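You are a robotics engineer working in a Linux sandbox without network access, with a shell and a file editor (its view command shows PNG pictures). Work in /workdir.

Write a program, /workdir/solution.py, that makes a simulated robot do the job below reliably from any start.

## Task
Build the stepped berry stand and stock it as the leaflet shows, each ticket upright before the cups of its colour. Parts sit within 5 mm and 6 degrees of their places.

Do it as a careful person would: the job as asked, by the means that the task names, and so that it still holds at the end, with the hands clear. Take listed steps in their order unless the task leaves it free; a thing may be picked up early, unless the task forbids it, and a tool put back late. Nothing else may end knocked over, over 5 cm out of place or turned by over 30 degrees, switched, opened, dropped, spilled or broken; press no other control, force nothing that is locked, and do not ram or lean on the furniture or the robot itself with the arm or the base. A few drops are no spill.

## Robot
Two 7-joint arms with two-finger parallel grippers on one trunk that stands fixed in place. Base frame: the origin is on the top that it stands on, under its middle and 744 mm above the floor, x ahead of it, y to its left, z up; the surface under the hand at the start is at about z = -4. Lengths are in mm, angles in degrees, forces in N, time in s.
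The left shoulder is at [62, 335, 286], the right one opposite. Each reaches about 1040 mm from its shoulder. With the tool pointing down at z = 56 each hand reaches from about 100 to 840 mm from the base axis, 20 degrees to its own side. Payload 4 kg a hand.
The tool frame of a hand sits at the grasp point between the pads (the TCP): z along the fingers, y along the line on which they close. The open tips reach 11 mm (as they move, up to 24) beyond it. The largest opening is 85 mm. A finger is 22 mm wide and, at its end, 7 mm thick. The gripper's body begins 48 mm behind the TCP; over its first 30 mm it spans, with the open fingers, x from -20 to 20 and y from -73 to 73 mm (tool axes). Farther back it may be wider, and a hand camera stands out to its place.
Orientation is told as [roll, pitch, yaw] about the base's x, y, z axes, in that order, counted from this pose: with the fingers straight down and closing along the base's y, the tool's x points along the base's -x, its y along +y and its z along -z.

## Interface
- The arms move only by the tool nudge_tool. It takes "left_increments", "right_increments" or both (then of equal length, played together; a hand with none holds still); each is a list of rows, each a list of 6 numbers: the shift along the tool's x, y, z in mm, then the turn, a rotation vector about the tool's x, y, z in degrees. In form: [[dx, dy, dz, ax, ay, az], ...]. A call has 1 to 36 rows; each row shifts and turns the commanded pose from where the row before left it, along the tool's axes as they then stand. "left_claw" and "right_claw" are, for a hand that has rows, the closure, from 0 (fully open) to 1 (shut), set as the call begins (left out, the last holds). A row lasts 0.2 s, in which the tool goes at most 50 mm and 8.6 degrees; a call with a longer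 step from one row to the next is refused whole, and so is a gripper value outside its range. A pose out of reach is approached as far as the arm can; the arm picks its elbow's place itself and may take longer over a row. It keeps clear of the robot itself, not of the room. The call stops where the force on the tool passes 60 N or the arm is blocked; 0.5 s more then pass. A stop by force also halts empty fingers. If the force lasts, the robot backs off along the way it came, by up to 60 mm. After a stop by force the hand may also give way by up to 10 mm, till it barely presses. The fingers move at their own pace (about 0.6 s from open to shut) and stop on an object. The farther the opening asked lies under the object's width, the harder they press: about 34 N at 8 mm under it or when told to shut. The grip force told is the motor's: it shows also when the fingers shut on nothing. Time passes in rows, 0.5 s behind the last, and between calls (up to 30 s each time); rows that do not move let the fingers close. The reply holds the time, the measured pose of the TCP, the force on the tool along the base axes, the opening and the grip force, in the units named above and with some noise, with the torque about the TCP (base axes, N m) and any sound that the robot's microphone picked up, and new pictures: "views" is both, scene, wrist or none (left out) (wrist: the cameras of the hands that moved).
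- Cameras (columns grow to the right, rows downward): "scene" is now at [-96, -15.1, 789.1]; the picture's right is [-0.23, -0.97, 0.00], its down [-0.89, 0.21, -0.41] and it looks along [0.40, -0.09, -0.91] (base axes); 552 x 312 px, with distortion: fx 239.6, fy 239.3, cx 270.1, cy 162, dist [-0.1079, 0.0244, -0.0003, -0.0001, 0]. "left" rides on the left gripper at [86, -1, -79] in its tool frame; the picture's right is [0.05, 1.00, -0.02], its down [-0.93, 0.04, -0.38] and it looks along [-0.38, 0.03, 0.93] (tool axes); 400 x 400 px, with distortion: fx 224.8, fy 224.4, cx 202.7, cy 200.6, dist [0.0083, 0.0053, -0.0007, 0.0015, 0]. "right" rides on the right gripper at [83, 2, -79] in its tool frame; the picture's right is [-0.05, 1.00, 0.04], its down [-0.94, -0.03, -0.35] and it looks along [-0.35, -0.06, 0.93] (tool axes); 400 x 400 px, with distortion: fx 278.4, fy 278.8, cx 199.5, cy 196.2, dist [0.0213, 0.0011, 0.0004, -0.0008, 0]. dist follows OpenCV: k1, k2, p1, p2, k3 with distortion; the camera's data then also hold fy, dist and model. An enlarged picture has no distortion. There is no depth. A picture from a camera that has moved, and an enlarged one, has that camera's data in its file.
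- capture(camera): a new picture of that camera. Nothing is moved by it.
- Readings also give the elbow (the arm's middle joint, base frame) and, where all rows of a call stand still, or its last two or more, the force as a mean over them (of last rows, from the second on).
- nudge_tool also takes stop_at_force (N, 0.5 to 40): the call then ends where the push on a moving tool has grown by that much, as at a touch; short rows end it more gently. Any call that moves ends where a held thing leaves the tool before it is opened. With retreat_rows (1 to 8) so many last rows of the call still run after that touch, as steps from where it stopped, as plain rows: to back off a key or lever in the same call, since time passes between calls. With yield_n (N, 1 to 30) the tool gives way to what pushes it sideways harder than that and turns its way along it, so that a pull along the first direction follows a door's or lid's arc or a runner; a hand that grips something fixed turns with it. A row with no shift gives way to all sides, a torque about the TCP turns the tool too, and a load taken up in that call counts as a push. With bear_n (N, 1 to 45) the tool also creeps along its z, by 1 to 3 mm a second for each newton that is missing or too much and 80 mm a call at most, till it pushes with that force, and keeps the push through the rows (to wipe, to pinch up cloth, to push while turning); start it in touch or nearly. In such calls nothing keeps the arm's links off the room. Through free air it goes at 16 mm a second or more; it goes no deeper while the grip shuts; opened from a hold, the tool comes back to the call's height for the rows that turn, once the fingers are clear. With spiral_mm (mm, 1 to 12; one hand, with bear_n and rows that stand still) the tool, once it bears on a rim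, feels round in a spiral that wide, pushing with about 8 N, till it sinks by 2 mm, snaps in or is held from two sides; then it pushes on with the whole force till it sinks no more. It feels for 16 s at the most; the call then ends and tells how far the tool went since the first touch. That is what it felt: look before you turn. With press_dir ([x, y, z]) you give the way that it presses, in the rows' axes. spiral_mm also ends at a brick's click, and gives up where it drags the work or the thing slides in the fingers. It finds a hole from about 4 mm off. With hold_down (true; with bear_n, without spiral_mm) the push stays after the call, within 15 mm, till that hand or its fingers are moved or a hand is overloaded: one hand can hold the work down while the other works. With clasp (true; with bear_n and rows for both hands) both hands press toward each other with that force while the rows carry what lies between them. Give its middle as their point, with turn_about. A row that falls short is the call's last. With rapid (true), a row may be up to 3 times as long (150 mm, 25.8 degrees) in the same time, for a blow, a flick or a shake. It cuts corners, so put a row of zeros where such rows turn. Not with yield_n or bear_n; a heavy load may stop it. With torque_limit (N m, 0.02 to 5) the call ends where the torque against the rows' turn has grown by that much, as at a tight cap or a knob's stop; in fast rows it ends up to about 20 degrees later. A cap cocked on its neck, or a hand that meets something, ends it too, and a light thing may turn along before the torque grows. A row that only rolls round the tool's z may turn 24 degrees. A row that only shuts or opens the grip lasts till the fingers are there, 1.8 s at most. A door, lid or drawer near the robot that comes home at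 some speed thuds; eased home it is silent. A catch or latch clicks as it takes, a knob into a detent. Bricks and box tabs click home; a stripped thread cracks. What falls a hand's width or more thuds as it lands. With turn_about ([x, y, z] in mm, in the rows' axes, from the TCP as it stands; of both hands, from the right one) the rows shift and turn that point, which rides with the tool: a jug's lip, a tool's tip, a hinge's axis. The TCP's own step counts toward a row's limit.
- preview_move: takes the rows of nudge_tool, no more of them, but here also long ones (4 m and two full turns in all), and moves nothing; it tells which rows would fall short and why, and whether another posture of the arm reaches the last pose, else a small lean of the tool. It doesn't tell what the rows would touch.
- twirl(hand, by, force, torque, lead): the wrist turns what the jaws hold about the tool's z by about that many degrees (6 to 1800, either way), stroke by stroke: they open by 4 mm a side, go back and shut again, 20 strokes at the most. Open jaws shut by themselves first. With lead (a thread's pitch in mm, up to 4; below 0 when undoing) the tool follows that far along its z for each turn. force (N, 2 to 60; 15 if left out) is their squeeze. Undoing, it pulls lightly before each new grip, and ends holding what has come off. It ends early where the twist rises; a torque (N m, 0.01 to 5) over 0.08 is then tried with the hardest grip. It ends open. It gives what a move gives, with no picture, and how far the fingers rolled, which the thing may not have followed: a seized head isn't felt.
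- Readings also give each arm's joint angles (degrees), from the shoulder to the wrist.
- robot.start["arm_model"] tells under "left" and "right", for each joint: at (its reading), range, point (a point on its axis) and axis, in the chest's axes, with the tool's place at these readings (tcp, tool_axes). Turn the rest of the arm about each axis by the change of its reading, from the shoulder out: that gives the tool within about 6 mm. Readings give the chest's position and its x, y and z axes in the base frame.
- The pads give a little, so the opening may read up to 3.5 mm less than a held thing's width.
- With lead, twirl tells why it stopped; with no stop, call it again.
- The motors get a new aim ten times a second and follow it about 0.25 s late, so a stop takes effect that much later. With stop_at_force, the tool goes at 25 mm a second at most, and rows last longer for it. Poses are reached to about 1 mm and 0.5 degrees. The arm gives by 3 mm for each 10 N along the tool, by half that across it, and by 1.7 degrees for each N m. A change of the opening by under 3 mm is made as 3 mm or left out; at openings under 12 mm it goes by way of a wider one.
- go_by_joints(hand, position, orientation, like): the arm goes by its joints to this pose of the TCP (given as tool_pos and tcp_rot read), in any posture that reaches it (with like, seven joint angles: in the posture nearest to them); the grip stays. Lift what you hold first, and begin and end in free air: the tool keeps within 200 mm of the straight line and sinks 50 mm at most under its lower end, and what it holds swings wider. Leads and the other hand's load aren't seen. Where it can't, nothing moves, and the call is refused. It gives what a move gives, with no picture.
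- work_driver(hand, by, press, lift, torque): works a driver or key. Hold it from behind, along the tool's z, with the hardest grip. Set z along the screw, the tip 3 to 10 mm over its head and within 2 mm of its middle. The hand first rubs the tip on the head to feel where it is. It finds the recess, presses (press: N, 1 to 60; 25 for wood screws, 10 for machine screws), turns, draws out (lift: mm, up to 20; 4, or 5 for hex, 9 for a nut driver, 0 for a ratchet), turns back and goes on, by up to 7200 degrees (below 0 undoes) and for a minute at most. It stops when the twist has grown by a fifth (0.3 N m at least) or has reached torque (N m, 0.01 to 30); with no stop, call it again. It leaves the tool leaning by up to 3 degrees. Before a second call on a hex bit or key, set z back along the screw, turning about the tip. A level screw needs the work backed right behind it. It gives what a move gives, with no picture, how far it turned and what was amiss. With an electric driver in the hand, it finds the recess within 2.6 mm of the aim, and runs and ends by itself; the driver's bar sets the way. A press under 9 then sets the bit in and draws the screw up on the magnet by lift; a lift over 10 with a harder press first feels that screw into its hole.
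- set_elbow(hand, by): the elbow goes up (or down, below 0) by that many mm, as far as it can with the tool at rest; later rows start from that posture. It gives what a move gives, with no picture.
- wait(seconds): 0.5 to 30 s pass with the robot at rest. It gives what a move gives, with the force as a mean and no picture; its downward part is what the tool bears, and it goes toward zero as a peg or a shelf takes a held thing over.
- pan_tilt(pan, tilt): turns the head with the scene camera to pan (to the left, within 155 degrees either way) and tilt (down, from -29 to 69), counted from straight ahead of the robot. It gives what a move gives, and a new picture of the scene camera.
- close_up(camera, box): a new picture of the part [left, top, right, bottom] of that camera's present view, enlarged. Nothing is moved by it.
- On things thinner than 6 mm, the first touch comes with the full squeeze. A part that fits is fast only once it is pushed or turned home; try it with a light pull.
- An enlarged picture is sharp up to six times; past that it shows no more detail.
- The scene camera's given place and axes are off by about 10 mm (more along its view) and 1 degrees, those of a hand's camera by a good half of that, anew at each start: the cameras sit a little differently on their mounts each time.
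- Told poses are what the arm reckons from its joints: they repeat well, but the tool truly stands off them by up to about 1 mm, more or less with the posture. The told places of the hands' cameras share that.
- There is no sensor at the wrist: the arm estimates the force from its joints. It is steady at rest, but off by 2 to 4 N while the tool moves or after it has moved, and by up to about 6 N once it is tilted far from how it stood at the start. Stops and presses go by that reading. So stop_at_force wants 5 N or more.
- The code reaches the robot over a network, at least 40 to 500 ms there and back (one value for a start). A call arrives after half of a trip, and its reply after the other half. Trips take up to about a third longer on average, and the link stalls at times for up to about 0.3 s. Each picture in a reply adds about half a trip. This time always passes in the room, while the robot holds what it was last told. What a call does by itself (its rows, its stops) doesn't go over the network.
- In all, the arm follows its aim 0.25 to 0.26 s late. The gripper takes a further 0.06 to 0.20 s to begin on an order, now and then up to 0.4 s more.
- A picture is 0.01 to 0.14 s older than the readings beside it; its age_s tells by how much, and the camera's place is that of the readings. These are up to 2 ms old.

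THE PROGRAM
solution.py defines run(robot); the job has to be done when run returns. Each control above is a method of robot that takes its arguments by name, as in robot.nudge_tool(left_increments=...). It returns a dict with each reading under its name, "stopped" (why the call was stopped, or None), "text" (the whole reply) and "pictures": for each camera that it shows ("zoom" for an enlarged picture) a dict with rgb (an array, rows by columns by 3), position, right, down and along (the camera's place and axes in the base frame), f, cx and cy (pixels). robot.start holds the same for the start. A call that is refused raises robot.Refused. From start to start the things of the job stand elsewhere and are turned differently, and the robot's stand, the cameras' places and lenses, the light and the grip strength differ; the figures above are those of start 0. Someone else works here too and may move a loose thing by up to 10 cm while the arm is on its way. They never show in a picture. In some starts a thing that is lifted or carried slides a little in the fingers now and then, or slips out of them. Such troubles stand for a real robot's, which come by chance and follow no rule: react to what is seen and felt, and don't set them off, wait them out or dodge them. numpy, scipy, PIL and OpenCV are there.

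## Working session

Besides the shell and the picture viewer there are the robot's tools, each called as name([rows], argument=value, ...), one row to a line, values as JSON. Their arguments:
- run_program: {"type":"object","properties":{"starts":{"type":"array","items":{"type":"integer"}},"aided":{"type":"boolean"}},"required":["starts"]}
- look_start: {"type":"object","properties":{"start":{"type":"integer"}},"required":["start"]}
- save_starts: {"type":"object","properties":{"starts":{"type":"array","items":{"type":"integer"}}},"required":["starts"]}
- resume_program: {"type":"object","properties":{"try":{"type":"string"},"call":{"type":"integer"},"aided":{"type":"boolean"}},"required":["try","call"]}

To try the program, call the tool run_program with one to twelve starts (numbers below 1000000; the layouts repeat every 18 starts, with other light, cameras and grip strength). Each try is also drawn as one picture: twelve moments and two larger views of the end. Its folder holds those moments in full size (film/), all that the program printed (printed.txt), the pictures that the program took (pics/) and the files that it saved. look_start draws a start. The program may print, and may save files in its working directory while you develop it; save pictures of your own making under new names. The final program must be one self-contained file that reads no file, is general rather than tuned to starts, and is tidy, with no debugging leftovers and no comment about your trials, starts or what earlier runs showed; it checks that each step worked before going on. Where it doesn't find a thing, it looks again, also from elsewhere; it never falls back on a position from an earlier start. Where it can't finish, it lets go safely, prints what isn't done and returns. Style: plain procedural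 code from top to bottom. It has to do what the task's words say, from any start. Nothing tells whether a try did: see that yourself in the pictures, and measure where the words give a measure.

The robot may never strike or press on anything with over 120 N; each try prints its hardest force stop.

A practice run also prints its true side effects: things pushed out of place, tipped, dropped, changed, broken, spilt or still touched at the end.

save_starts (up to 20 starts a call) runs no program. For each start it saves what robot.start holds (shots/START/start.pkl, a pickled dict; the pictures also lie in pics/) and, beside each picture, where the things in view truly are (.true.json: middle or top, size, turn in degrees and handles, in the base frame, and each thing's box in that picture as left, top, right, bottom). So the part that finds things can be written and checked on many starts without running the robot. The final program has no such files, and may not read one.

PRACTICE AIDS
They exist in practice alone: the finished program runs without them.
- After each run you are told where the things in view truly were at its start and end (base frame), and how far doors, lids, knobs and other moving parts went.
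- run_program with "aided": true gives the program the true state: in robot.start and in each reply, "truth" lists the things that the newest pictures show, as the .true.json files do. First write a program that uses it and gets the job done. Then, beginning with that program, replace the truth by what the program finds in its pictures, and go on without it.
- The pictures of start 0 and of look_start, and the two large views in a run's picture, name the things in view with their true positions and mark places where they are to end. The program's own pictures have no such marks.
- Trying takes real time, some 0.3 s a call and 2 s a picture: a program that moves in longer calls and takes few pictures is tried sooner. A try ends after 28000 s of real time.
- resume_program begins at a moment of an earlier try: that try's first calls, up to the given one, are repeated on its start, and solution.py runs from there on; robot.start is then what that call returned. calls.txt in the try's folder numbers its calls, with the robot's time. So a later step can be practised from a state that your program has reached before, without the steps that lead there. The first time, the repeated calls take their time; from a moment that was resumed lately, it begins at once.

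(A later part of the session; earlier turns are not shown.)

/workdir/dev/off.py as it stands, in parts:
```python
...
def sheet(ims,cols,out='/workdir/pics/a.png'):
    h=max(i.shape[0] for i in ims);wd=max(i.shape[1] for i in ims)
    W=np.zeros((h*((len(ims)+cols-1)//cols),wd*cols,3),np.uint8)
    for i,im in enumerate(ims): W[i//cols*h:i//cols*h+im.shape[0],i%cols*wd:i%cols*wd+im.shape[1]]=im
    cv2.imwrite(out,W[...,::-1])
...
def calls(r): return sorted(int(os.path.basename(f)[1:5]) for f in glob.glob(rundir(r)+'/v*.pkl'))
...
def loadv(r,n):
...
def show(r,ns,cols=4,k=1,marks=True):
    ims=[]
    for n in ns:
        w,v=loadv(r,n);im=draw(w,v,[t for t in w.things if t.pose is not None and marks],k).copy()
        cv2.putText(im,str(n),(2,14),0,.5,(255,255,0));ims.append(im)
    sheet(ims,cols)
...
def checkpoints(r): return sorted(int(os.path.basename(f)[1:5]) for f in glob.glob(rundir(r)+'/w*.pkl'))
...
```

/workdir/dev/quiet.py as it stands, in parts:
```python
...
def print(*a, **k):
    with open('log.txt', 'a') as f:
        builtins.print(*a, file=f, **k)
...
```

```bash
cd /workdir && cat dev/build.sh dev/quiet.py dev/x_cup.py dev/off.py dev/x_truth.py dev/ed.py dev/lg.sh; ls runs | tail -30
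```

```text
#!/bin/bash
cd /workdir
cat src/*.py "$@" > solution.py
python3 -m py_compile solution.py
import builtins, pickle, time
_W = []
def print(*a, **k):
    with open('log.txt', 'a') as f:
        builtins.print(*a, file=f, **k)
np.set_printoptions(precision=2, suppress=True, linewidth=200)
_snap, _call, _N, _C = snap, call, [0], [0]
TRUTH = {}
def call(w, control, **a):
    _C[0] += 1
    r = _call(w, control, **a)
    if r.get('truth'): TRUTH['last'] = r['truth']
    if r.get('stopped'): print('   [%d] %s stopped: %s' % (_C[0], control, r['stopped'][:90]))
    if control != 'close_up' and ('sound' in r['text'] or 'hear' in r['text']): print('   [%d] SOUND' % _C[0], [l for l in r['text'].split('\n') if 'sound' in l or 'hear' in l])
    return r
def state(w):
    d = {k: v for k, v in vars(w).items() if k != 'robot'}
    d['reading'] = {k: v for k, v in w.reading.items() if k != 'pictures'}
    return d
def snap(w, camera, box=None):
    v = _snap(w, camera, box)
    d = state(w)
    d['things'] = [SimpleNamespace(**{k: x for k, x in vars(t).items() if k not in ('edges', 'spots', 'core', 'blocks')}) for t in w.things]
    d['held'] = {h: next((i for i, t in enumerate(w.things) if t is w.held[h]), None) for h in HANDS}
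    d.pop('plinth'); d.pop('steps', None)
    pickle.dump(({**vars(v), 'image': cv2.imencode('.png', np.clip(v.image, 0, 255).astype(np.uint8))[1]}, d), open('v%04d.pkl' % _C[0], 'wb'))
    return v
def checkpoint(w):
    pickle.dump(state(w), open('w%04d.pkl' % _C[0], 'wb'))
    print('== call', _C[0], 'clock', w.reading['clock'], 'cpu', round(time.process_time()))
def d6(a, b):
    e = inverse(a) @ b
    return np.r_[e[:3, 3], rotation_vector(e)]

_glide = glide
def glide(w, hand, goal, *a, **k):
    j0, t0 = joints_of(w, hand), tool_of(w, hand)
    try:
        return _glide(w, hand, goal, *a, **k)
    except Trouble:
        print('   GLIDE', _C[0], 'wanted', d6(t0, goal), 'miss', d6(goal, tool_of(w, hand)), j0, joints_of(w, hand), w.reading['text'].split('\n')[0][:200])
        raise

def lost(w, hand):
    snap(w, 'scene')
    print('LOST', [(t['name'], t['centre'], t['tilt']) for t in call(w, 'capture', camera='scene').get('truth', []) if t['tilt']])
def run(robot):
    w = truth_world(robot)
    cups = [t for t in w.things if t.kind == 'cup' and t.pose[0, 3] < 470]
    w.room['y'] = block([-500, min(t.pose[1, 3] for t in w.things) - 110, 0], [900, -1500, 1280])
    def sf(hand, o, n=1):
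        return nudge(w, hand, np.zeros((n, 6)), o)
    for h in HANDS:
        print('strength', nudge(w, h, np.zeros((12, 6)), 0)[h + '_grip_force']); sf(h, 85)
    i = 0
    for thing in cups:
        try:
            g = grips(w, thing)[0]
            opts = [(best_approach(with_parked(w, other_hand(h)), h, thing, thing.pose @ likenesses(thing) @ g.pose, g.width + SPARE, True), h) for h in HANDS]
            (c, tool, joints), hand = min(opts, key=lambda o: o[0][0] + 3 * (o[1] == HANDS[i % 2]))
            if tool is None or i >= 4: continue
            travel(w, other_hand(hand), PARKED); travel(w, hand, joints)
            glide(w, hand, tool @ shift(z=-50), 10, g.width + SPARE)
            t = true_of(w, hand, thing)
            if length(tool[:2, 3] - t['centre'][:2]) < 3 and not feel(w, hand, tool, 5):
                z0 = t['centre'][2]
                print('CUP', hand, round(g.width, 1), t['centre'])
                i += 1
                for rep in range(6):
                    out = []
                    for k in np.arange(1.0, 3.3, 0.12):
                        sf(hand, g.width - k + 3.6)
                        r = sf(hand, g.width - k, 2)
                        f = [r[hand + '_grip_force'], call(w, 'wait', seconds=0.5)[hand + '_grip_force']]
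                        if r['stopped']: out.append('STOP')
                        if max(f) < 0.25: out.append('.'); continue
                        f += [call(w, 'wait', seconds=0.5)[hand + '_grip_force'] for _ in range(5)]
                        s = '%.1f:%.1f/%.2f' % (k, w.reading[hand + '_width'] - g.width, np.mean(f))
                        if rep < 3 and np.mean(f) > 0.15:
                            rows = [[0, 0, -12, 0, 0, 0], [0] * 6, [0] * 6] + [[0, 0, -12, 0, 0, 0], [0, 0, 12, 0, 0, 0]] * 3 + [[0] * 6] * 3
                            nudge(w, hand, rows)
                            t = true_of(w, hand, thing)
                            s += '^%d' % (t['centre'][2] - z0)
                            glide(w, hand, tool, 6)
                        out.append(s + ' ')
                        if np.mean(f) > 0.8: break
                    print('  ', ''.join(out))
            sf(hand, g.width + SPARE)
            glide(w, hand, tool @ shift(z=-HOVER), 20)
        except Trouble as t:
            print('T', t)
import sys,pickle;sys.path.insert(0,'/workdir')
import solution as S
from solution import *
np.set_printoptions(precision=2,suppress=True,linewidth=200)
def world(st):
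    return SimpleNamespace(reading=st,arms={h:read_arm(st,h) for h in HANDS},correction={c:np.zeros(7) for c in HANDS+('scene',)},scale=1.0,things=[])
def mkview(w,p):
    P=shift(*p['position']);P[:3,:3]=Rotation.from_matrix(np.array([p['right'],p['down'],p['along']]).T).as_matrix()
    w.reading=p['read']
    return SimpleNamespace(camera=p['cam'],pose=P,focal=p['f'],middle=np.array([p['cx'],p['cy']]),image=p['rgb'].astype(np.float32),robot=np.vstack([arm_blocks(w,h) for h in HANDS]+[mast_blocks()]))
def draw(w,v,things,k=2):
    im=cv2.resize(np.clip(v.image,0,255).astype(np.uint8),None,fx=k,fy=k,interpolation=cv2.INTER_CUBIC)
    for t in things:
        e=visible_edges(w,v,t,t.pose)
        for u in project(lens_of(w,v)@sized(t.pose,w.scale),e[:,:3]):
            cv2.circle(im,tuple(int(round(x)) for x in ((u+.5)*k-.5)*8),7,(0,255,255),-1,cv2.LINE_AA,3)
    return im
def sheet(ims,cols,out='/workdir/pics/a.png'):
    h=max(i.shape[0] for i in ims);wd=max(i.shape[1] for i in ims)
    W=np.zeros((h*((len(ims)+cols-1)//cols),wd*cols,3),np.uint8)
    for i,im in enumerate(ims): W[i//cols*h:i//cols*h+im.shape[0],i%cols*wd:i%cols*wd+im.shape[1]]=im
    cv2.imwrite(out,W[...,::-1])
COL={'cran':'red','blue':'blue','goos':'green'}
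def from_truth(t):
    k=t['name'].split()[-1]
    return new_thing(k,shift(*t['centre'][:2],t['foot_top_z'][0])@turn(Z,t['yaw']),COL.get(t['name'][:4]))
def flat(x): return twist([x[0],x[1],x[2],0,0,x[3]])
import glob,os,time
def rundir(r): return sorted(glob.glob(f'/workdir/runs/{r}*'))[-1]
def calls(r): return sorted(int(os.path.basename(f)[1:5]) for f in glob.glob(rundir(r)+'/v*.pkl'))
_shape={}
def loadv(r,n):
    v,d=pickle.load(open(rundir(r)+'/v%04d.pkl'%n,'rb'))
    v=SimpleNamespace(**v);v.image=cv2.imdecode(v.image,1).astype(np.float32);w=SimpleNamespace(**d)
    for t in w.things:
        if t.name not in _shape: _shape[t.name]=new_thing(t.kind,None,t.colour)
        for k in('edges','spots','core','blocks'): setattr(t,k,getattr(_shape[t.name],k))
    w.plinth=w.things[0];w.held={h:None if i is None else w.things[i] for h,i in w.held.items()}
    for h in HANDS:
        if w.held[h]: w.held[h].pose=tool_of(w,h)@w.hold[h]
    return w,v
def show(r,ns,cols=4,k=1,marks=True):
    ims=[]
    for n in ns:
        w,v=loadv(r,n);im=draw(w,v,[t for t in w.things if t.pose is not None and marks],k).copy()
        cv2.putText(im,str(n),(2,14),0,.5,(255,255,0));ims.append(im)
    sheet(ims,cols)
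import builtins; print = S.print = builtins.print
def checkpoints(r): return sorted(int(os.path.basename(f)[1:5]) for f in glob.glob(rundir(r)+'/w*.pkl'))
def loadw(r,n=None):
    w=SimpleNamespace(**pickle.load(open(rundir(r)+'/w%04d.pkl'%(n if n and n>0 else checkpoints(r)[n or 0]),'rb')))
    for t in w.things:
        f=new_thing(t.kind,None,t.colour)
        for k,x in vars(f).items():
            if k in('edges','spots','core','blocks','misses') or not hasattr(t,k): setattr(t,k,x)
    return w
COL={'cran':'red','blue':'blue','goos':'green'}
def from_truth(t):
    k=t['name'].split()[-1]
    return new_thing(k,shift(*t['centre'][:2],t['foot_top_z'][0])@turn(Z,t['yaw']),COL.get(t['name'][:4]))
def truth_world(robot):
    w = new_world(robot)
    tr = robot.start['truth']
    w.things = [from_truth(t) for t in tr]
    w.plinth = w.things[0]
    w.table = w.plinth.pose[2, 3]
    w.scale = max(tr[0]['size']) / 288
    w.room['x'] = block([560, -900, 0], [900, 900, 280])
    return w
def true_of(w, hand, thing):
    tr = call(w, 'capture', camera=hand)['truth']
    return min((t for t in tr if t['name'].endswith(thing.kind)), key=lambda t: length(np.array(t['centre'][:2]) - thing.pose[:2, 3]))
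def sub(f,a,b,n=1):
    f='/workdir/src/'+f;s=open(f).read();assert s.count(a)>=1,(f,a);open(f,'w').write(s.replace(a,b) if n==0 else s.replace(a,b,n))
def cut(f,a,b,new):
    f='/workdir/src/'+f;s=open(f).read();i=s.index(a);j=s.index(b,i+1) if b else len(s);open(f,'w').write(s[:i]+new+s[j:])
#!/bin/bash
# brief log
for d in "$@"; do echo "=== $d"; grep -v "^  \(stand\|held\|loose\|tread\|watch\|in \|seat\|grip\)\|^==\|^calib\|^leaflet" /workdir/runs/$d/log.txt | cut -c1-170; done
019_start3
019_start4
019_start5
019_start6
020_start1
020_start10
020_start11
020_start12
020_start3
020_start7
020_start8
020_start9
021_start10
021_start13
021_start14
021_start15
021_start16
021_start17
021_start2
021_start4
021_start5
021_start7
021_start8
021_start9
022_start11
022_start12
022_start13
022_start14
022_start6
022_start8
```

View /workdir/start0/pics/000_scene.png

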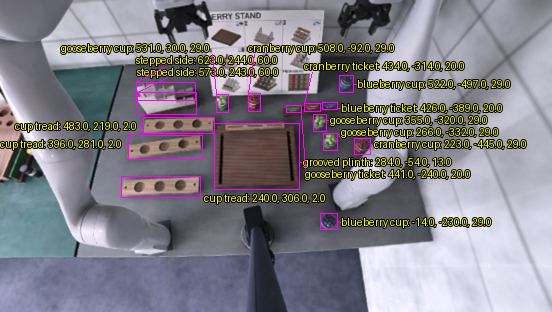

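```bash
cd /workdir && cut -c1-150 runs/021_start9/log.txt | sed -n 1,125p
```

```text
strength 53.6
strength 53.8
calibrated {'left': array([ -1.53,  -0.69, -11.45,   0.14,  -0.28,   0.22,  -0.01]), 'right': array([ 3.34, -2.66, -0.27, -0.48,  0.7 , -0.22, -0.06])
leaflet ['red', 'blue', 'green'] [22 21] [np.float64(38.63636363636363), np.float64(43.00763494318182), np.float64(34.38254616477273)]
  tread 0.96  tread 0.95  tread 0.34  side 0.75  side 0.73  red cup 0.96  green cup 0.86  blue cup 0.89  red cup 0.87  green cup 0.85  blue cup 0.88  
== call 68 clock 166.8 cpu 41
side left cost 7.9 lean 12 [493.85 463.96   1.86]
  loose [-0.86 -1.5  -0.09 -0.08] 0.97
  loose [-0.11 -0.4   0.03 -0.04] 0.98
  loose [ 0.11  0.12 -0.    0.03] 0.98
  loose [ 0.17  0.06 -0.03 -0.  ] 0.97
  grip -6.0 0.1 66.7
  board 0.93 0.95  held [ 0.08 -0.56  0.05  0.06 -0.01 -0.08] 12.1 66.6
  watch [ 0.21 -0.43  0.01] 0.98
  board 0.95 0.95  held [-0.02  0.36 -0.   -0.07 -0.    0.04] 12.1 66.8
  stand [ 0.43 -0.08 -0.01 -0.06] 0.96
  board 0.97 0.95  held [0.21 0.   0.01 0.01 0.03 0.02] 12.1 66.5
  stand [-0.02 -0.15  0.   -0.06] 0.0
  board 0.97 0.97  held [-0.17  0.06 -0.02 -0.02 -0.03  0.07] 12.1 66.4
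  in [ 0.2   0.24 -0.05  0.02 -0.13  0.11]
  stand [-0.49 -0.2  -0.04 -0.13] 0.88
  seat side [ 0.38  0.09  0.73  0.04 -0.62  0.04] 0.98
== call 94 clock 210.9 cpu 45
side left cost 0.7 lean 0 [544.14 474.05   1.87]
  loose [-0.37 -0.47 -0.11  0.05] 0.94
  loose [ 0.18  0.02 -0.01 -0.02] 0.96
  loose [-0.08 -0.24  0.01 -0.11] 0.93
  loose [-0.01  0.06 -0.02  0.09] 0.96
  grip -6.0 0.1 66.5
  board 0.88 1.0 SLID  held [-2.45 -0.37  6.37  0.07  3.4  -0.03] 12.1 67.0
  watch [0.13 0.1  0.19] 0.81
  board 0.87 0.96  held [ 0.01 -0.44 -0.02  0.03  0.   -0.01] 12.1 66.8
  stand [ 0.38 -0.12 -0.    0.14] 0.96
  board 0.86 1.0 SLID  held [  8.54   0.06 -10.96  -0.08  -7.36  -0.02] 12.1 67.0
  stand [-0.14  0.05  0.   -0.03] 1.0
   [119] nudge_tool stopped: stopped in row 6 (left hand): the force on the tool changed by as much as was asked; the c
  board 0.89 0.98  held [-0.02 -0.15  0.04  0.01 -0.01 -0.03] 12.1 66.8
  in [ 0.69 -0.71 10.34 -0.14 -0.1   0.17]
  board 0.89 0.89  held [ 0.02  0.13  0.01 -0.01 -0.    0.01] 12.1 66.8
  stand [0.51 0.93 0.01 0.06] 1.0
   [126] nudge_tool stopped: stopped in row 7 (left hand): the force on the tool changed by as much as was asked; the c
  board 0.86 0.89  held [-0.01 -0.05 -0.02  0.    0.    0.  ] 12.1 67.2
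  in [-0.39 -0.26  9.81 -0.04 -0.3   0.29]
  board 0.89 1.0  held [-0.    0.17  0.03 -0.02 -0.01  0.03] 12.1 66.5
  stand [0.12 0.52 0.01 0.2 ] 1.0
   [133] nudge_tool stopped: stopped in row 7 (left hand): the force on the tool changed by as much as was asked; the c
  board 0.8 1.0 SLID  held [  0.39   0.03 -10.41   0.01  -5.72  -0.07] 12.1 66.7
  in [ 6.21  1.34 19.38  0.17 -5.92  0.41]
  board 0.0 0.95 SLID  held [ 4.57 -0.04 12.32 -0.06  6.41  0.1 ] 12.1 66.7
  stand [0. 0. 0. 0.] 0.0
   [142] nudge_tool stopped: stopped in row 7 (left hand): the force on the tool changed by as much as was asked; the c
  board 0.0 0.0  held [ 0. -0. -0.  0.  0.  0.] 12.1 67.1
  in [-0.01 -0.65  7.36 -0.27  0.09  0.44]
  stand [0.95 1.25 0.05 0.52] 0.65
  seat side [-0.62 -0.11  0.65 -0.12  0.42 -0.05] 0.82
== call 147 clock 285.1 cpu 48
tread left cost 3.7 lean 12 [386.67 522.21  -2.08]
  loose [0.5  0.14 0.21 0.05] 0.94
  loose [ 0.1  -0.15  0.02 -0.  ] 0.93
  loose [ 0.46  0.12  0.16 -0.02] 0.94
  loose [-0.1  -0.24  0.06 -0.04] 1.0
  grip -6.0 -0.1 65.0
  board 0.89 0.89  held [ 0.29  0.37  0.31 -0.02  0.12 -0.1 ] 53.9 64.4
  watch [-0.15  3.35  0.23] 0.76
  board 0.84 0.84  held [-0.27 -0.01 -0.26 -0.01 -0.1  -0.05] 53.9 65.0
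  stand [ 0.86  1.09 -0.02 -0.06] 0.69
  board 0.91 0.91  held [-0.12  0.09 -0.15 -0.01 -0.07  0.01] 53.9 64.5
  stand [ 0.01 -0.34 -0.06  0.07] 0.97
  board 0.92 0.92  held [ 0.15 -0.03  0.14 -0.    0.07  0.  ] 53.9 64.6
  in [ 0.71  0.18 -0.47  0.    0.01 -0.07]
  stand [ 0.63  0.04 -0.31 -0.06] 0.88
  seat tread [-0.25  0.08 -0.7  -0.   -0.02 -0.  ] 1.0
== call 175 clock 337.2 cpu 52
tread left cost 2.3 lean 12 [284.06 524.73  -2.12]
  loose [-0.23 -0.97  0.21 -0.05] 0.93
  loose [ 0.2  -0.12  0.23 -0.01] 0.93
  loose [ 0.44 -0.01 -0.05 -0.01] 0.95
  loose [ 0.54 -0.06 -0.07 -0.1 ] 0.96
  grip -6.0 -0.1 64.7
  board 0.87 0.88  held [-0.19 -0.04 -0.14  0.03 -0.07  0.03] 53.9 64.9
  watch [-1.18 -0.68  0.12] 0.81
  board 0.99 0.99  held [-0.04  0.16  0.   -0.03 -0.01 -0.03] 53.9 65.0
  stand [-0.24 -0.16 -0.09  0.04] 0.95
  board 1.0 1.0  held [ 0.18 -0.21  0.17  0.01  0.08 -0.01] 53.9 65.0
  stand [-0.03  0.25 -0.15  0.21] 0.96
  board 1.0 1.0  held [-0.15  0.13 -0.11 -0.01 -0.03 -0.03] 53.9 64.9
  in [-0.41  0.37 -0.19 -0.18  0.13  0.14]
  stand [ 0.14  0.17  0.02 -0.1 ] 0.84
  seat tread [-0.85  0.44 -0.44 -0.16 -0.07 -0.02] 0.99
== call 203 clock 384.8 cpu 55
tread left cost 6.6 lean 24 [118.09 517.64  -2.21]
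  loose [-0.04 -0.06  0.34  0.08] 0.98
  loose [ 0.54 -0.02  0.04  0.01] 0.96
  loose [ 0.11  0.07  0.12 -0.03] 0.97
  loose [-0.21 -0.07 -0.07 -0.05] 0.93
  grip -6.0 -0.1 65.2
  board 0.95 0.95  held [-0.   -0.58  0.02  0.01 -0.03  0.03] 53.9 64.6
  watch [-1.08 -0.84  0.01] 0.81
  board 0.98 0.98  held [-0.17 -0.08 -0.13  0.04 -0.03 -0.02] 53.9 64.9
  stand [ 0.11  0.46 -0.01  0.06] 0.87
  board 0.99 0.99  held [ 0.07  0.12  0.05 -0.    0.01  0.05] 53.9 64.7
  stand [-0.35  0.33 -0.12  0.35] 0.85
  board 0.92 0.94  held [ 0.01 -0.03  0.01  0.02  0.02  0.03] 53.9 65.1
  in [ 0.67 -0.22 -0.36  0.02 -0.03 -0.49]
  stand [ 0.1   0.06 -0.41 -0.27] 0.87
  seat tread [-0.18  0.03 -0.56 -0.01  0.   -0.09] 0.99
== call 230 clock 433.2 cpu 57
red cup right cost 0.6 lean 0 [ 566.96 -162.93   -2.12]
  loose [ 0.56 -0.69  0.03 -0.  ] 0.67
  loose [ 0.18 -0.16  0.03 -0.  ] 0.62
  loose [0.23 0.02 0.03 0.  ] 0.64
  loose [ 0.34 -0.11  0.08 -0.  ] 0.63
  grip -2.0 -0.9 1.6
  match 0.95  held [ 0. -0.  0.  0. -0.  0.] 46.9 1.8
  match 0.87  held [-0.   0.   0.5  0.  -0.5 -0. ] 46.9 1.7
  watch [-0.71 -1.22  0.12] 0.8
  match 0.79  held [-0.01 -0.   -0.    0.    0.   -0.  ] 46.9 1.6
  stand [-1.25 -0.27 -0.04  0.03] 0.73
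  match 0.68  held [-0.51 -0.01  0.49  0.    0.   -0.  ] 46.9 1.2
  stand [ 0.02  0.12 -0.28 -0.05] 0.7
  match 0.79  held [ 0.54  0.01 -0.98 -0.   -1.    0.01] 46.9 1.9
  in [-0.42  0.18  0.56 -0.02  1.27  0.19]
  stand [-0.25  0.07 -0.11  0.05] 0.76
  seat red cup [ 0.45  0.11  0.92 -0.51  0.83 -0.  ] 0.76
== call 263 clock 486.6 cpu 63
```

```bash
cd /workdir && grep -E "TROUBLE|LOST|SOUND|GLIDE|SLID|REFUSED|^open" runs/021_start*/log.txt | cut -c1-210 | sed 's/runs.021_start//; s/.log.txt//' | head -80
```

```text
10:TROUBLE: the fingers did not get hold of the red cup.
10:open []
13:TROUBLE: the red cup slides in the fingers.
13:  red cup 0.36TROUBLE: the red cup is not where it was.
13:  red cup 0.37TROUBLE: the red cup is not where it was.
13:TROUBLE: the red cup slides in the fingers.
13:open ['red cup', 'blue cup', 'blue cup', 'blue cup', 'green cup', 'green cup', 'green cup', 'red ticket', 'blue ticket', 'green ticket']
14:  side 0.33TROUBLE: the side is not where it was.
14:  board 0.85 0.97 SLID  held [ 0.58 -0.02 -1.86  0.19 -1.04 -0.18] 11.5 32.4
14:LOST []
14:TROUBLE: the tread slipped out.
14:TROUBLE: the red cup slides in the fingers.
14:LOST []
14:TROUBLE: the red cup slipped out.
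14:TROUBLE: the red cup is not where it was.
14:TROUBLE: the red cup is not where it was.
14:TROUBLE: the red cup slides in the fingers.
14:TROUBLE: the red cup is not where it was.
14:TROUBLE: the red cup is not where it was.
14:open ['red cup', 'blue cup', 'blue cup', 'blue cup', 'green cup', 'green cup', 'green cup', 'red ticket', 'blue ticket', 'green ticket']
15:TROUBLE: no tread can be taken to its seat.
15:TROUBLE: no tread can be taken to its seat.
15:TROUBLE: no tread can be taken to its seat.
15:TROUBLE: no tread can be taken to its seat.
15:open ['tread', 'red cup', 'red cup', 'red cup', 'blue cup', 'blue cup', 'blue cup', 'green cup', 'green cup', 'green cup', 'red ticket', 'blue ticket', 'green ticket']
16:  board 0.33 0.95 SLID  held [-0.71 -0.68  2.61  0.05 -0.06 -0.17] 51.5 30.8
16:  board 0.52 0.64 SLID  held [ 1.52 -0.1  -0.15 -0.13 -2.98 -0.05] 3.7 47.8
16:open []
17:  board 0.4 0.76 SLID  held [-0.89 -0.34  0.24  0.02 -0.05  0.31] 57.7 34.7
17:  board 0.52 0.6 SLID  held [ 1.58 -0.46 -0.86  0.1   0.62 -0.12] 4.4 55.6
17:  board 0.43 0.53 SLID  held [-12.55  -0.29  13.58   0.08  10.47   0.02] 4.4 55.6
17:  board 0.67 1.0 SLID  held [ 10.31  -0.19  -0.01  -0.   -11.25  -0.17] 4.4 55.8
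17:  board 0.88 0.98 SLID  held [ 0.64 -0.07  1.84  0.6  -0.05  0.26] 4.4 56.0
17:  board 0.68 0.81 SLID  held [ 0.36 -0.16 -0.53  0.16 -0.41 -0.02] 4.4 55.3
17:  board 0.5 0.67 SLID  held [  7.26   0.43  -6.71   0.37 -12.12  -0.19] 4.4 55.0
17:  board 0.66 0.98 SLID  held [ 1.77 -0.14  5.54  0.47 -7.39  0.1 ] 4.4 55.0
17:open []
2:  board 0.1 0.98 SLID  held [-1.07  1.08 -1.49 -0.07 -0.45  0.34] 3.9 51.4
2:open []
5:TROUBLE: the stand is not where it was.
5:TROUBLE: go_by_joints was refused: it found no way there; nothing moved.
5:TROUBLE: go_by_joints was refused: it found no way there; nothing moved.
5:TROUBLE: go_by_joints was refused: it found no way there; nothing moved.
5:open ['green ticket']
7:  red cup 0.84TROUBLE: the red cup is not where it was.
7:  board 0.0 1.0 SLID  held [ 0.3   0.56 -3.4   0.06  0.18 -0.13] 4.4 50.1
7:open []
8:   [193] SOUND ['heard: thud']
8:TROUBLE: stopped (left hand): the held thing left the tool; the commanded pose is now the measured one.
8:LOST []
8:TROUBLE: the tread slipped out.
8:TROUBLE: the stand is not where it was.
8:TROUBLE: the stand is not where it was.
8:TROUBLE: the stand is not where it was.
8:TROUBLE: the stand is not where it was.
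8:open ['red ticket', 'blue ticket', 'green ticket']
9:  board 0.88 1.0 SLID  held [-2.45 -0.37  6.37  0.07  3.4  -0.03] 12.1 67.0
9:  board 0.86 1.0 SLID  held [  8.54   0.06 -10.96  -0.08  -7.36  -0.02] 12.1 67.0
9:  board 0.8 1.0 SLID  held [  0.39   0.03 -10.41   0.01  -5.72  -0.07] 12.1 66.7
9:  board 0.0 0.95 SLID  held [ 4.57 -0.04 12.32 -0.06  6.41  0.1 ] 12.1 66.7
9:  board 0.63 1.0 SLID  held [-0.2   0.06  0.39  0.67 -1.25  0.28] 4.0 63.3
9:open []
```

```bash
cd /workdir && grep -n -A48 "^red cup" runs/021_start13/log.txt | cut -c1-130 | sed -n '38,85p'; cut -c1-200 runs/022_start13/log.txt | head -32; ls runs/022_start13 | head; cat runs/021_start13/*.txt | grep -i -m5 "side effect"
```

```text
129-  loose [ 0.09 -0.92  0.04 -0.  ] 0.82
130-  loose [ 0.11  0.23  0.03 -0.  ] 0.73
131-  loose [-0.14 -0.48  0.02 -0.  ] 0.68
132-  loose [ 0.2  -0.23  0.07 -0.  ] 0.64
133-   [291] nudge_tool stopped: stopped in row 3 (left hand): the held thing left the tool; the commanded pose is now the 
134-  grip -2.9 -2.4 0.1
135-  match 0.89  held [ 2.51 -0.01  4.58  0.   -0.    0.  ] 43.6 0.0
136-  grip -3.1 -3.5 0.1
137-  match 0.9  held [ 1.29 -0.    5.85  0.   -0.5   0.  ] 42.5 0.0
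138-  grip -3.3 -3.5 0.1
139-  match 0.9  held [ 1.32 -0.    4.8  -0.   -1.5  -0.  ] 42.5 0.0
140-  grip -3.5 -3.5 0.1
141-  match 0.8  held [ 1.8   0.    5.71 -0.   -2.   -0.  ] 42.5 0.1
142-  grip -3.7 -3.5 0.0
143-  match 0.85  held [ 1.92 -0.    6.21 -0.   -1.5  -0.  ] 42.5 0.0
144-  grip -3.9 -3.5 0.1
145-  match 0.87  held [ 1.04  0.01  8.52 -0.    1.5  -0.  ] 42.8 0.1
146-  grip -4.1 -4.2 0.0
147-  match 0.93  held [-1.61  0.01  8.17 -0.    3.5  -0.01] 41.8 0.0
148-TROUBLE: the red cup slides in the fingers.
149-== call 334 clock 500.4 cpu 57
150:red cup left cost 2.9 lean 12 [ 119.05 -200.66   -5.15]
151-  loose [-0.49  0.69 -0.   -0.  ] 0.53
152-  loose [ 0.92 -2.73 -0.01  0.  ] 0.52
153-  loose [ 0.63 -0.08 -0.01 -0.  ] 0.43
154-  loose [-0.3   0.15  0.   -0.  ] 0.37
155-  red cup 0.36TROUBLE: the red cup is not where it was.
156-== call 347 clock 516.6 cpu 59
157-  red cup 0.75missing []
158:red cup left cost 4.9 lean 12 [ 119.63 -201.26   -5.36]
159-  loose [-0.39 -1.12 -0.   -0.  ] 0.53
160-  loose [ 0.39 -0.24 -0.01  0.  ] 0.5
161-  loose [ 0.35  0.3  -0.    0.  ] 0.42
162-  loose [-0.37 -0.03 -0.01  0.  ] 0.4
163-  red cup 0.37TROUBLE: the red cup is not where it was.
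164-== call 371 clock 545.0 cpu 61
165-  red cup 0.76missing []
166:red cup left cost 6.9 lean 12 [ 119.6  -201.31   -5.36]
167-  loose [-0.19 -1.12 -0.01 -0.  ] 0.53
168-  loose [ 0.04 -0.19 -0.01  0.  ] 0.49
169-  loose [ 0.38 -0.05 -0.01  0.  ] 0.43
170-  loose [-0.85  2.59  0.02  0.  ] 0.44
171-  grip -2.9 -2.8 0.4
172-  match 0.93  held [ 1.53 -0.    4.79 -0.    0.   -0.  ] 43.2 0.4
173-  grip -3.1 -2.8 0.1
174-  match 0.91  held [ 1.86  0.    3.69 -0.   -0.5  -0.  ] 43.2 0.0
175-  grip -3.3 -2.8 0.1
176-  match 0.8  held [ 0.35 -0.    6.05 -0.   -0.5  -0.  ] 43.2 0.1
strength 33.2
strength 32.4
T the left arm fell short
CUP left 46.1 [118.0, -199.0, 26.0]
   ...1.4:-1.5/0.87^13 
   .1.1:-1.5/0.76^12 1.2:-0.7/0.61^12 1.4:-0.7/0.24^11 1.5:-0.7/0.43^6 .1.7:-1.8/0.91^12 
   ....1.5:-1.5/0.56^12 1.6:-1.5/0.50^12 1.7:-1.5/0.54^12 1.8:-0.7/0.36^3 2.0:-1.8/0.63^13 2.1:-1.8/0.43^11 2.2:-1.8/0.29^8 2.3:-2.5/0.99^11 
   .........2.1:-2.2/0.89 
   ........2.0:-2.2/0.77 2.1:-1.8/0.53 2.2:-1.8/0.40 2.3:-1.8/0.23 2.4:-2.2/1.03 
   .........2.1:-2.2/0.83 
CUP left 46.1 [197.0, -109.0, 26.0]
   .......1.8:-1.8/0.61^12 2.0:-1.8/0.47^12 2.1:-1.8/0.40^12 2.2:-2.2/1.37^12 
   .......1.8:-1.8/0.74^13 2.0:-1.8/0.44^11 2.1:-1.8/0.59^12 2.2:-2.2/1.09^12 
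   1.0:-1.5/0.29^3 ......1.8:-1.8/0.93^11 
   .....1.6:-1.8/0.59 1.7:-1.8/0.44 1.8:-1.5/0.33 2.0:-1.5/0.34 .2.2:-1.8/0.84 
   ......1.7:-1.8/0.73 1.8:-1.8/0.74 2.0:-1.8/0.40 2.1:-1.5/0.44 2.2:-2.2/1.21 
   .......1.8:-1.8/0.73 2.0:-1.8/0.71 2.1:-1.8/0.44 2.2:-1.5/0.27 2.3:-2.2/1.16 
CUP right 46.1 [414.0, -437.0, 26.0]
   1.0:-1.5/0.46^0 1.1:-1.5/0.11 ......2.0:-2.2/0.30^12 2.1:-2.2/0.56^12 2.2:-1.8/0.34^12 2.3:-1.8/0.31^9 2.4:-2.5/0.79^12 2.6:-2.2/0.56^13 2.7:-2.2/0.61^12 2.8:-2.5/1.30^12 
   .....1.6:-1.8/0.06 .....2.3:-2.5/0.81^12 
   .........2.1:-2.2/0.56^12 2.2:-2.2/0.47^13 2.3:-2.2/0.49^12 2.4:-1.8/0.67^11 2.6:-2.5/1.17^12 
   ..........2.2:-2.2/0.71 2.3:-2.2/0.54 2.4:-2.2/0.39 2.6:-1.8/0.60 2.7:-2.5/0.87 
   ...........2.3:-2.5/0.83 
   .........2.1:-2.2/0.51 2.2:-2.2/0.69 2.3:-1.8/0.64 2.4:-1.8/0.27 2.6:-2.5/1.11 
T the left arm fell short
calls.txt
film
film.png
log.txt
pics
printed.txt
solution.py
```

```bash
cd /workdir && ls pics | head -40; ls runs | head -12; ls runs/001*/pics | head -30
```

```text
a.png
b.png
m0.png
m1.png
m2.png
002_start0
004_start0
005_start0
005_start14
005_start9
006_start7
006_start8
007_start0
007_start1
007_start2
007_start3
007_start4ls: cannot access 'runs/001*/pics': No such file or directory
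```

```bash
cd /workdir && cat > dev/s1.py <<'E'
from off import *
ns=calls('021_start9')
for n in ns[:30]:
    w,v=loadv('021_start9',n); print(n,v.camera,v.image.shape,round(v.focal),end='; ')
n=[n for n in ns if n<68 and loadv('021_start9',n)[1].camera=='scene'][-1]
show('021_start9',[n],1,2,False)
E
cd dev && python3 s1.py; ls ../runs/002_start0/pics | head -40
```

```text
6 scene (315, 552, 3) 585; 7 scene (315, 552, 3) 609; 8 scene (315, 552, 3) 581; 9 scene (315, 552, 3) 584; 10 scene (315, 552, 3) 647; 11 scene (315, 552, 3) 580; 12 scene (315, 552, 3) 585; 13 scene (315, 552, 3) 609; 14 scene (315, 552, 3) 581; 19 left (400, 400, 3) 287; 22 left (400, 400, 3) 287; 25 left (400, 400, 3) 287; 28 left (400, 400, 3) 287; 31 left (400, 400, 3) 287; 34 left (400, 400, 3) 287; 37 left (400, 400, 3) 287; 44 right (400, 400, 3) 286; 47 right (400, 400, 3) 286; 50 right (400, 400, 3) 286; 53 right (400, 400, 3) 286; 56 right (400, 400, 3) 286; 59 right (400, 400, 3) 286; 62 right (400, 400, 3) 286; 65 scene (315, 552, 3) 1065; 68 left (400, 400, 3) 287; 71 left (400, 400, 3) 287; 73 left (400, 400, 3) 287; 75 left (400, 400, 3) 287; 77 left (400, 400, 3) 287; 80 left (400, 400, 3) 287; 000_left.json
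000_left.png
000_right.json
000_right.png
000_scene.json
000_scene.png
002_zoom.json
002_zoom.png
003_scene.json
003_scene.png
004_zoom.json
004_zoom.png
005_scene.json
005_scene.png
006_zoom.json
006_zoom.png
007_zoom.json
007_zoom.png
008_zoom.json
008_zoom.png
009_zoom.json
009_zoom.png
010_zoom.json
010_zoom.png
```

View /workdir/pics/a.png

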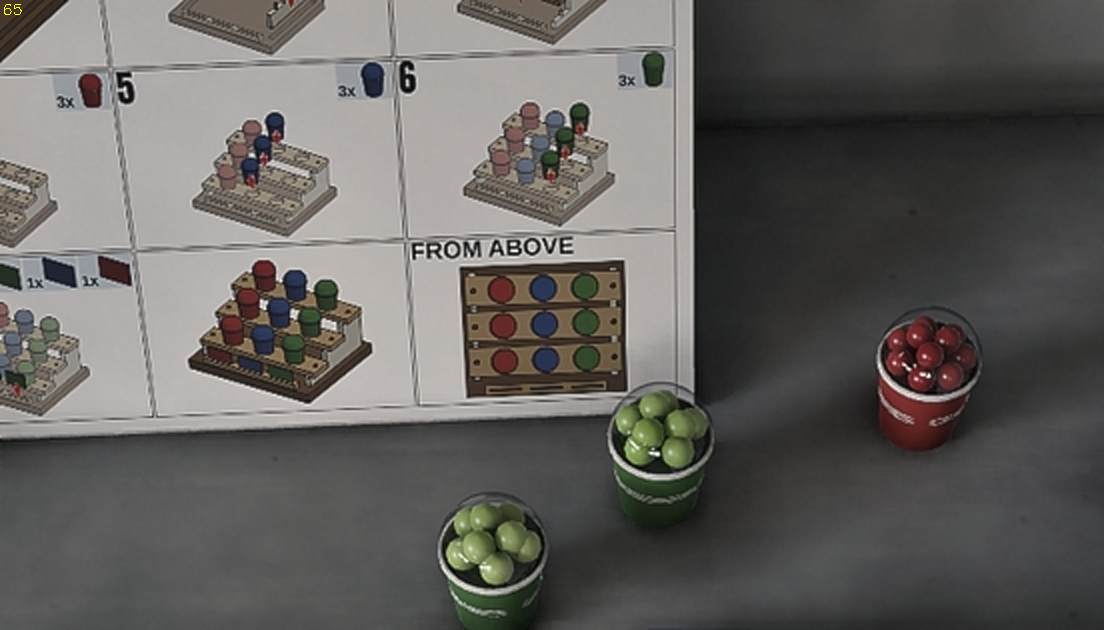

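```bash
cd /workdir && cat > dev/s1.py <<'E'
from off import *
ims=[]
for s in (2,4,5,7,8,10,13,14,15,16,17):
    r='021_start%d'%s; c=checkpoints(r)
    if not c: continue
    n=[n for n in calls(r) if 50<n<=c[0] and loadv(r,n)[1].camera=='scene'][-1]
    ims.append(cv2.resize(np.clip(loadv(r,n)[1].image,0,255).astype(np.uint8)[:230,:360],None,fx=.8,fy=.8,interpolation=cv2.INTER_AREA))
sheet(ims,4)
E
cd dev && python3 s1.py
```

```text
(no output)
```

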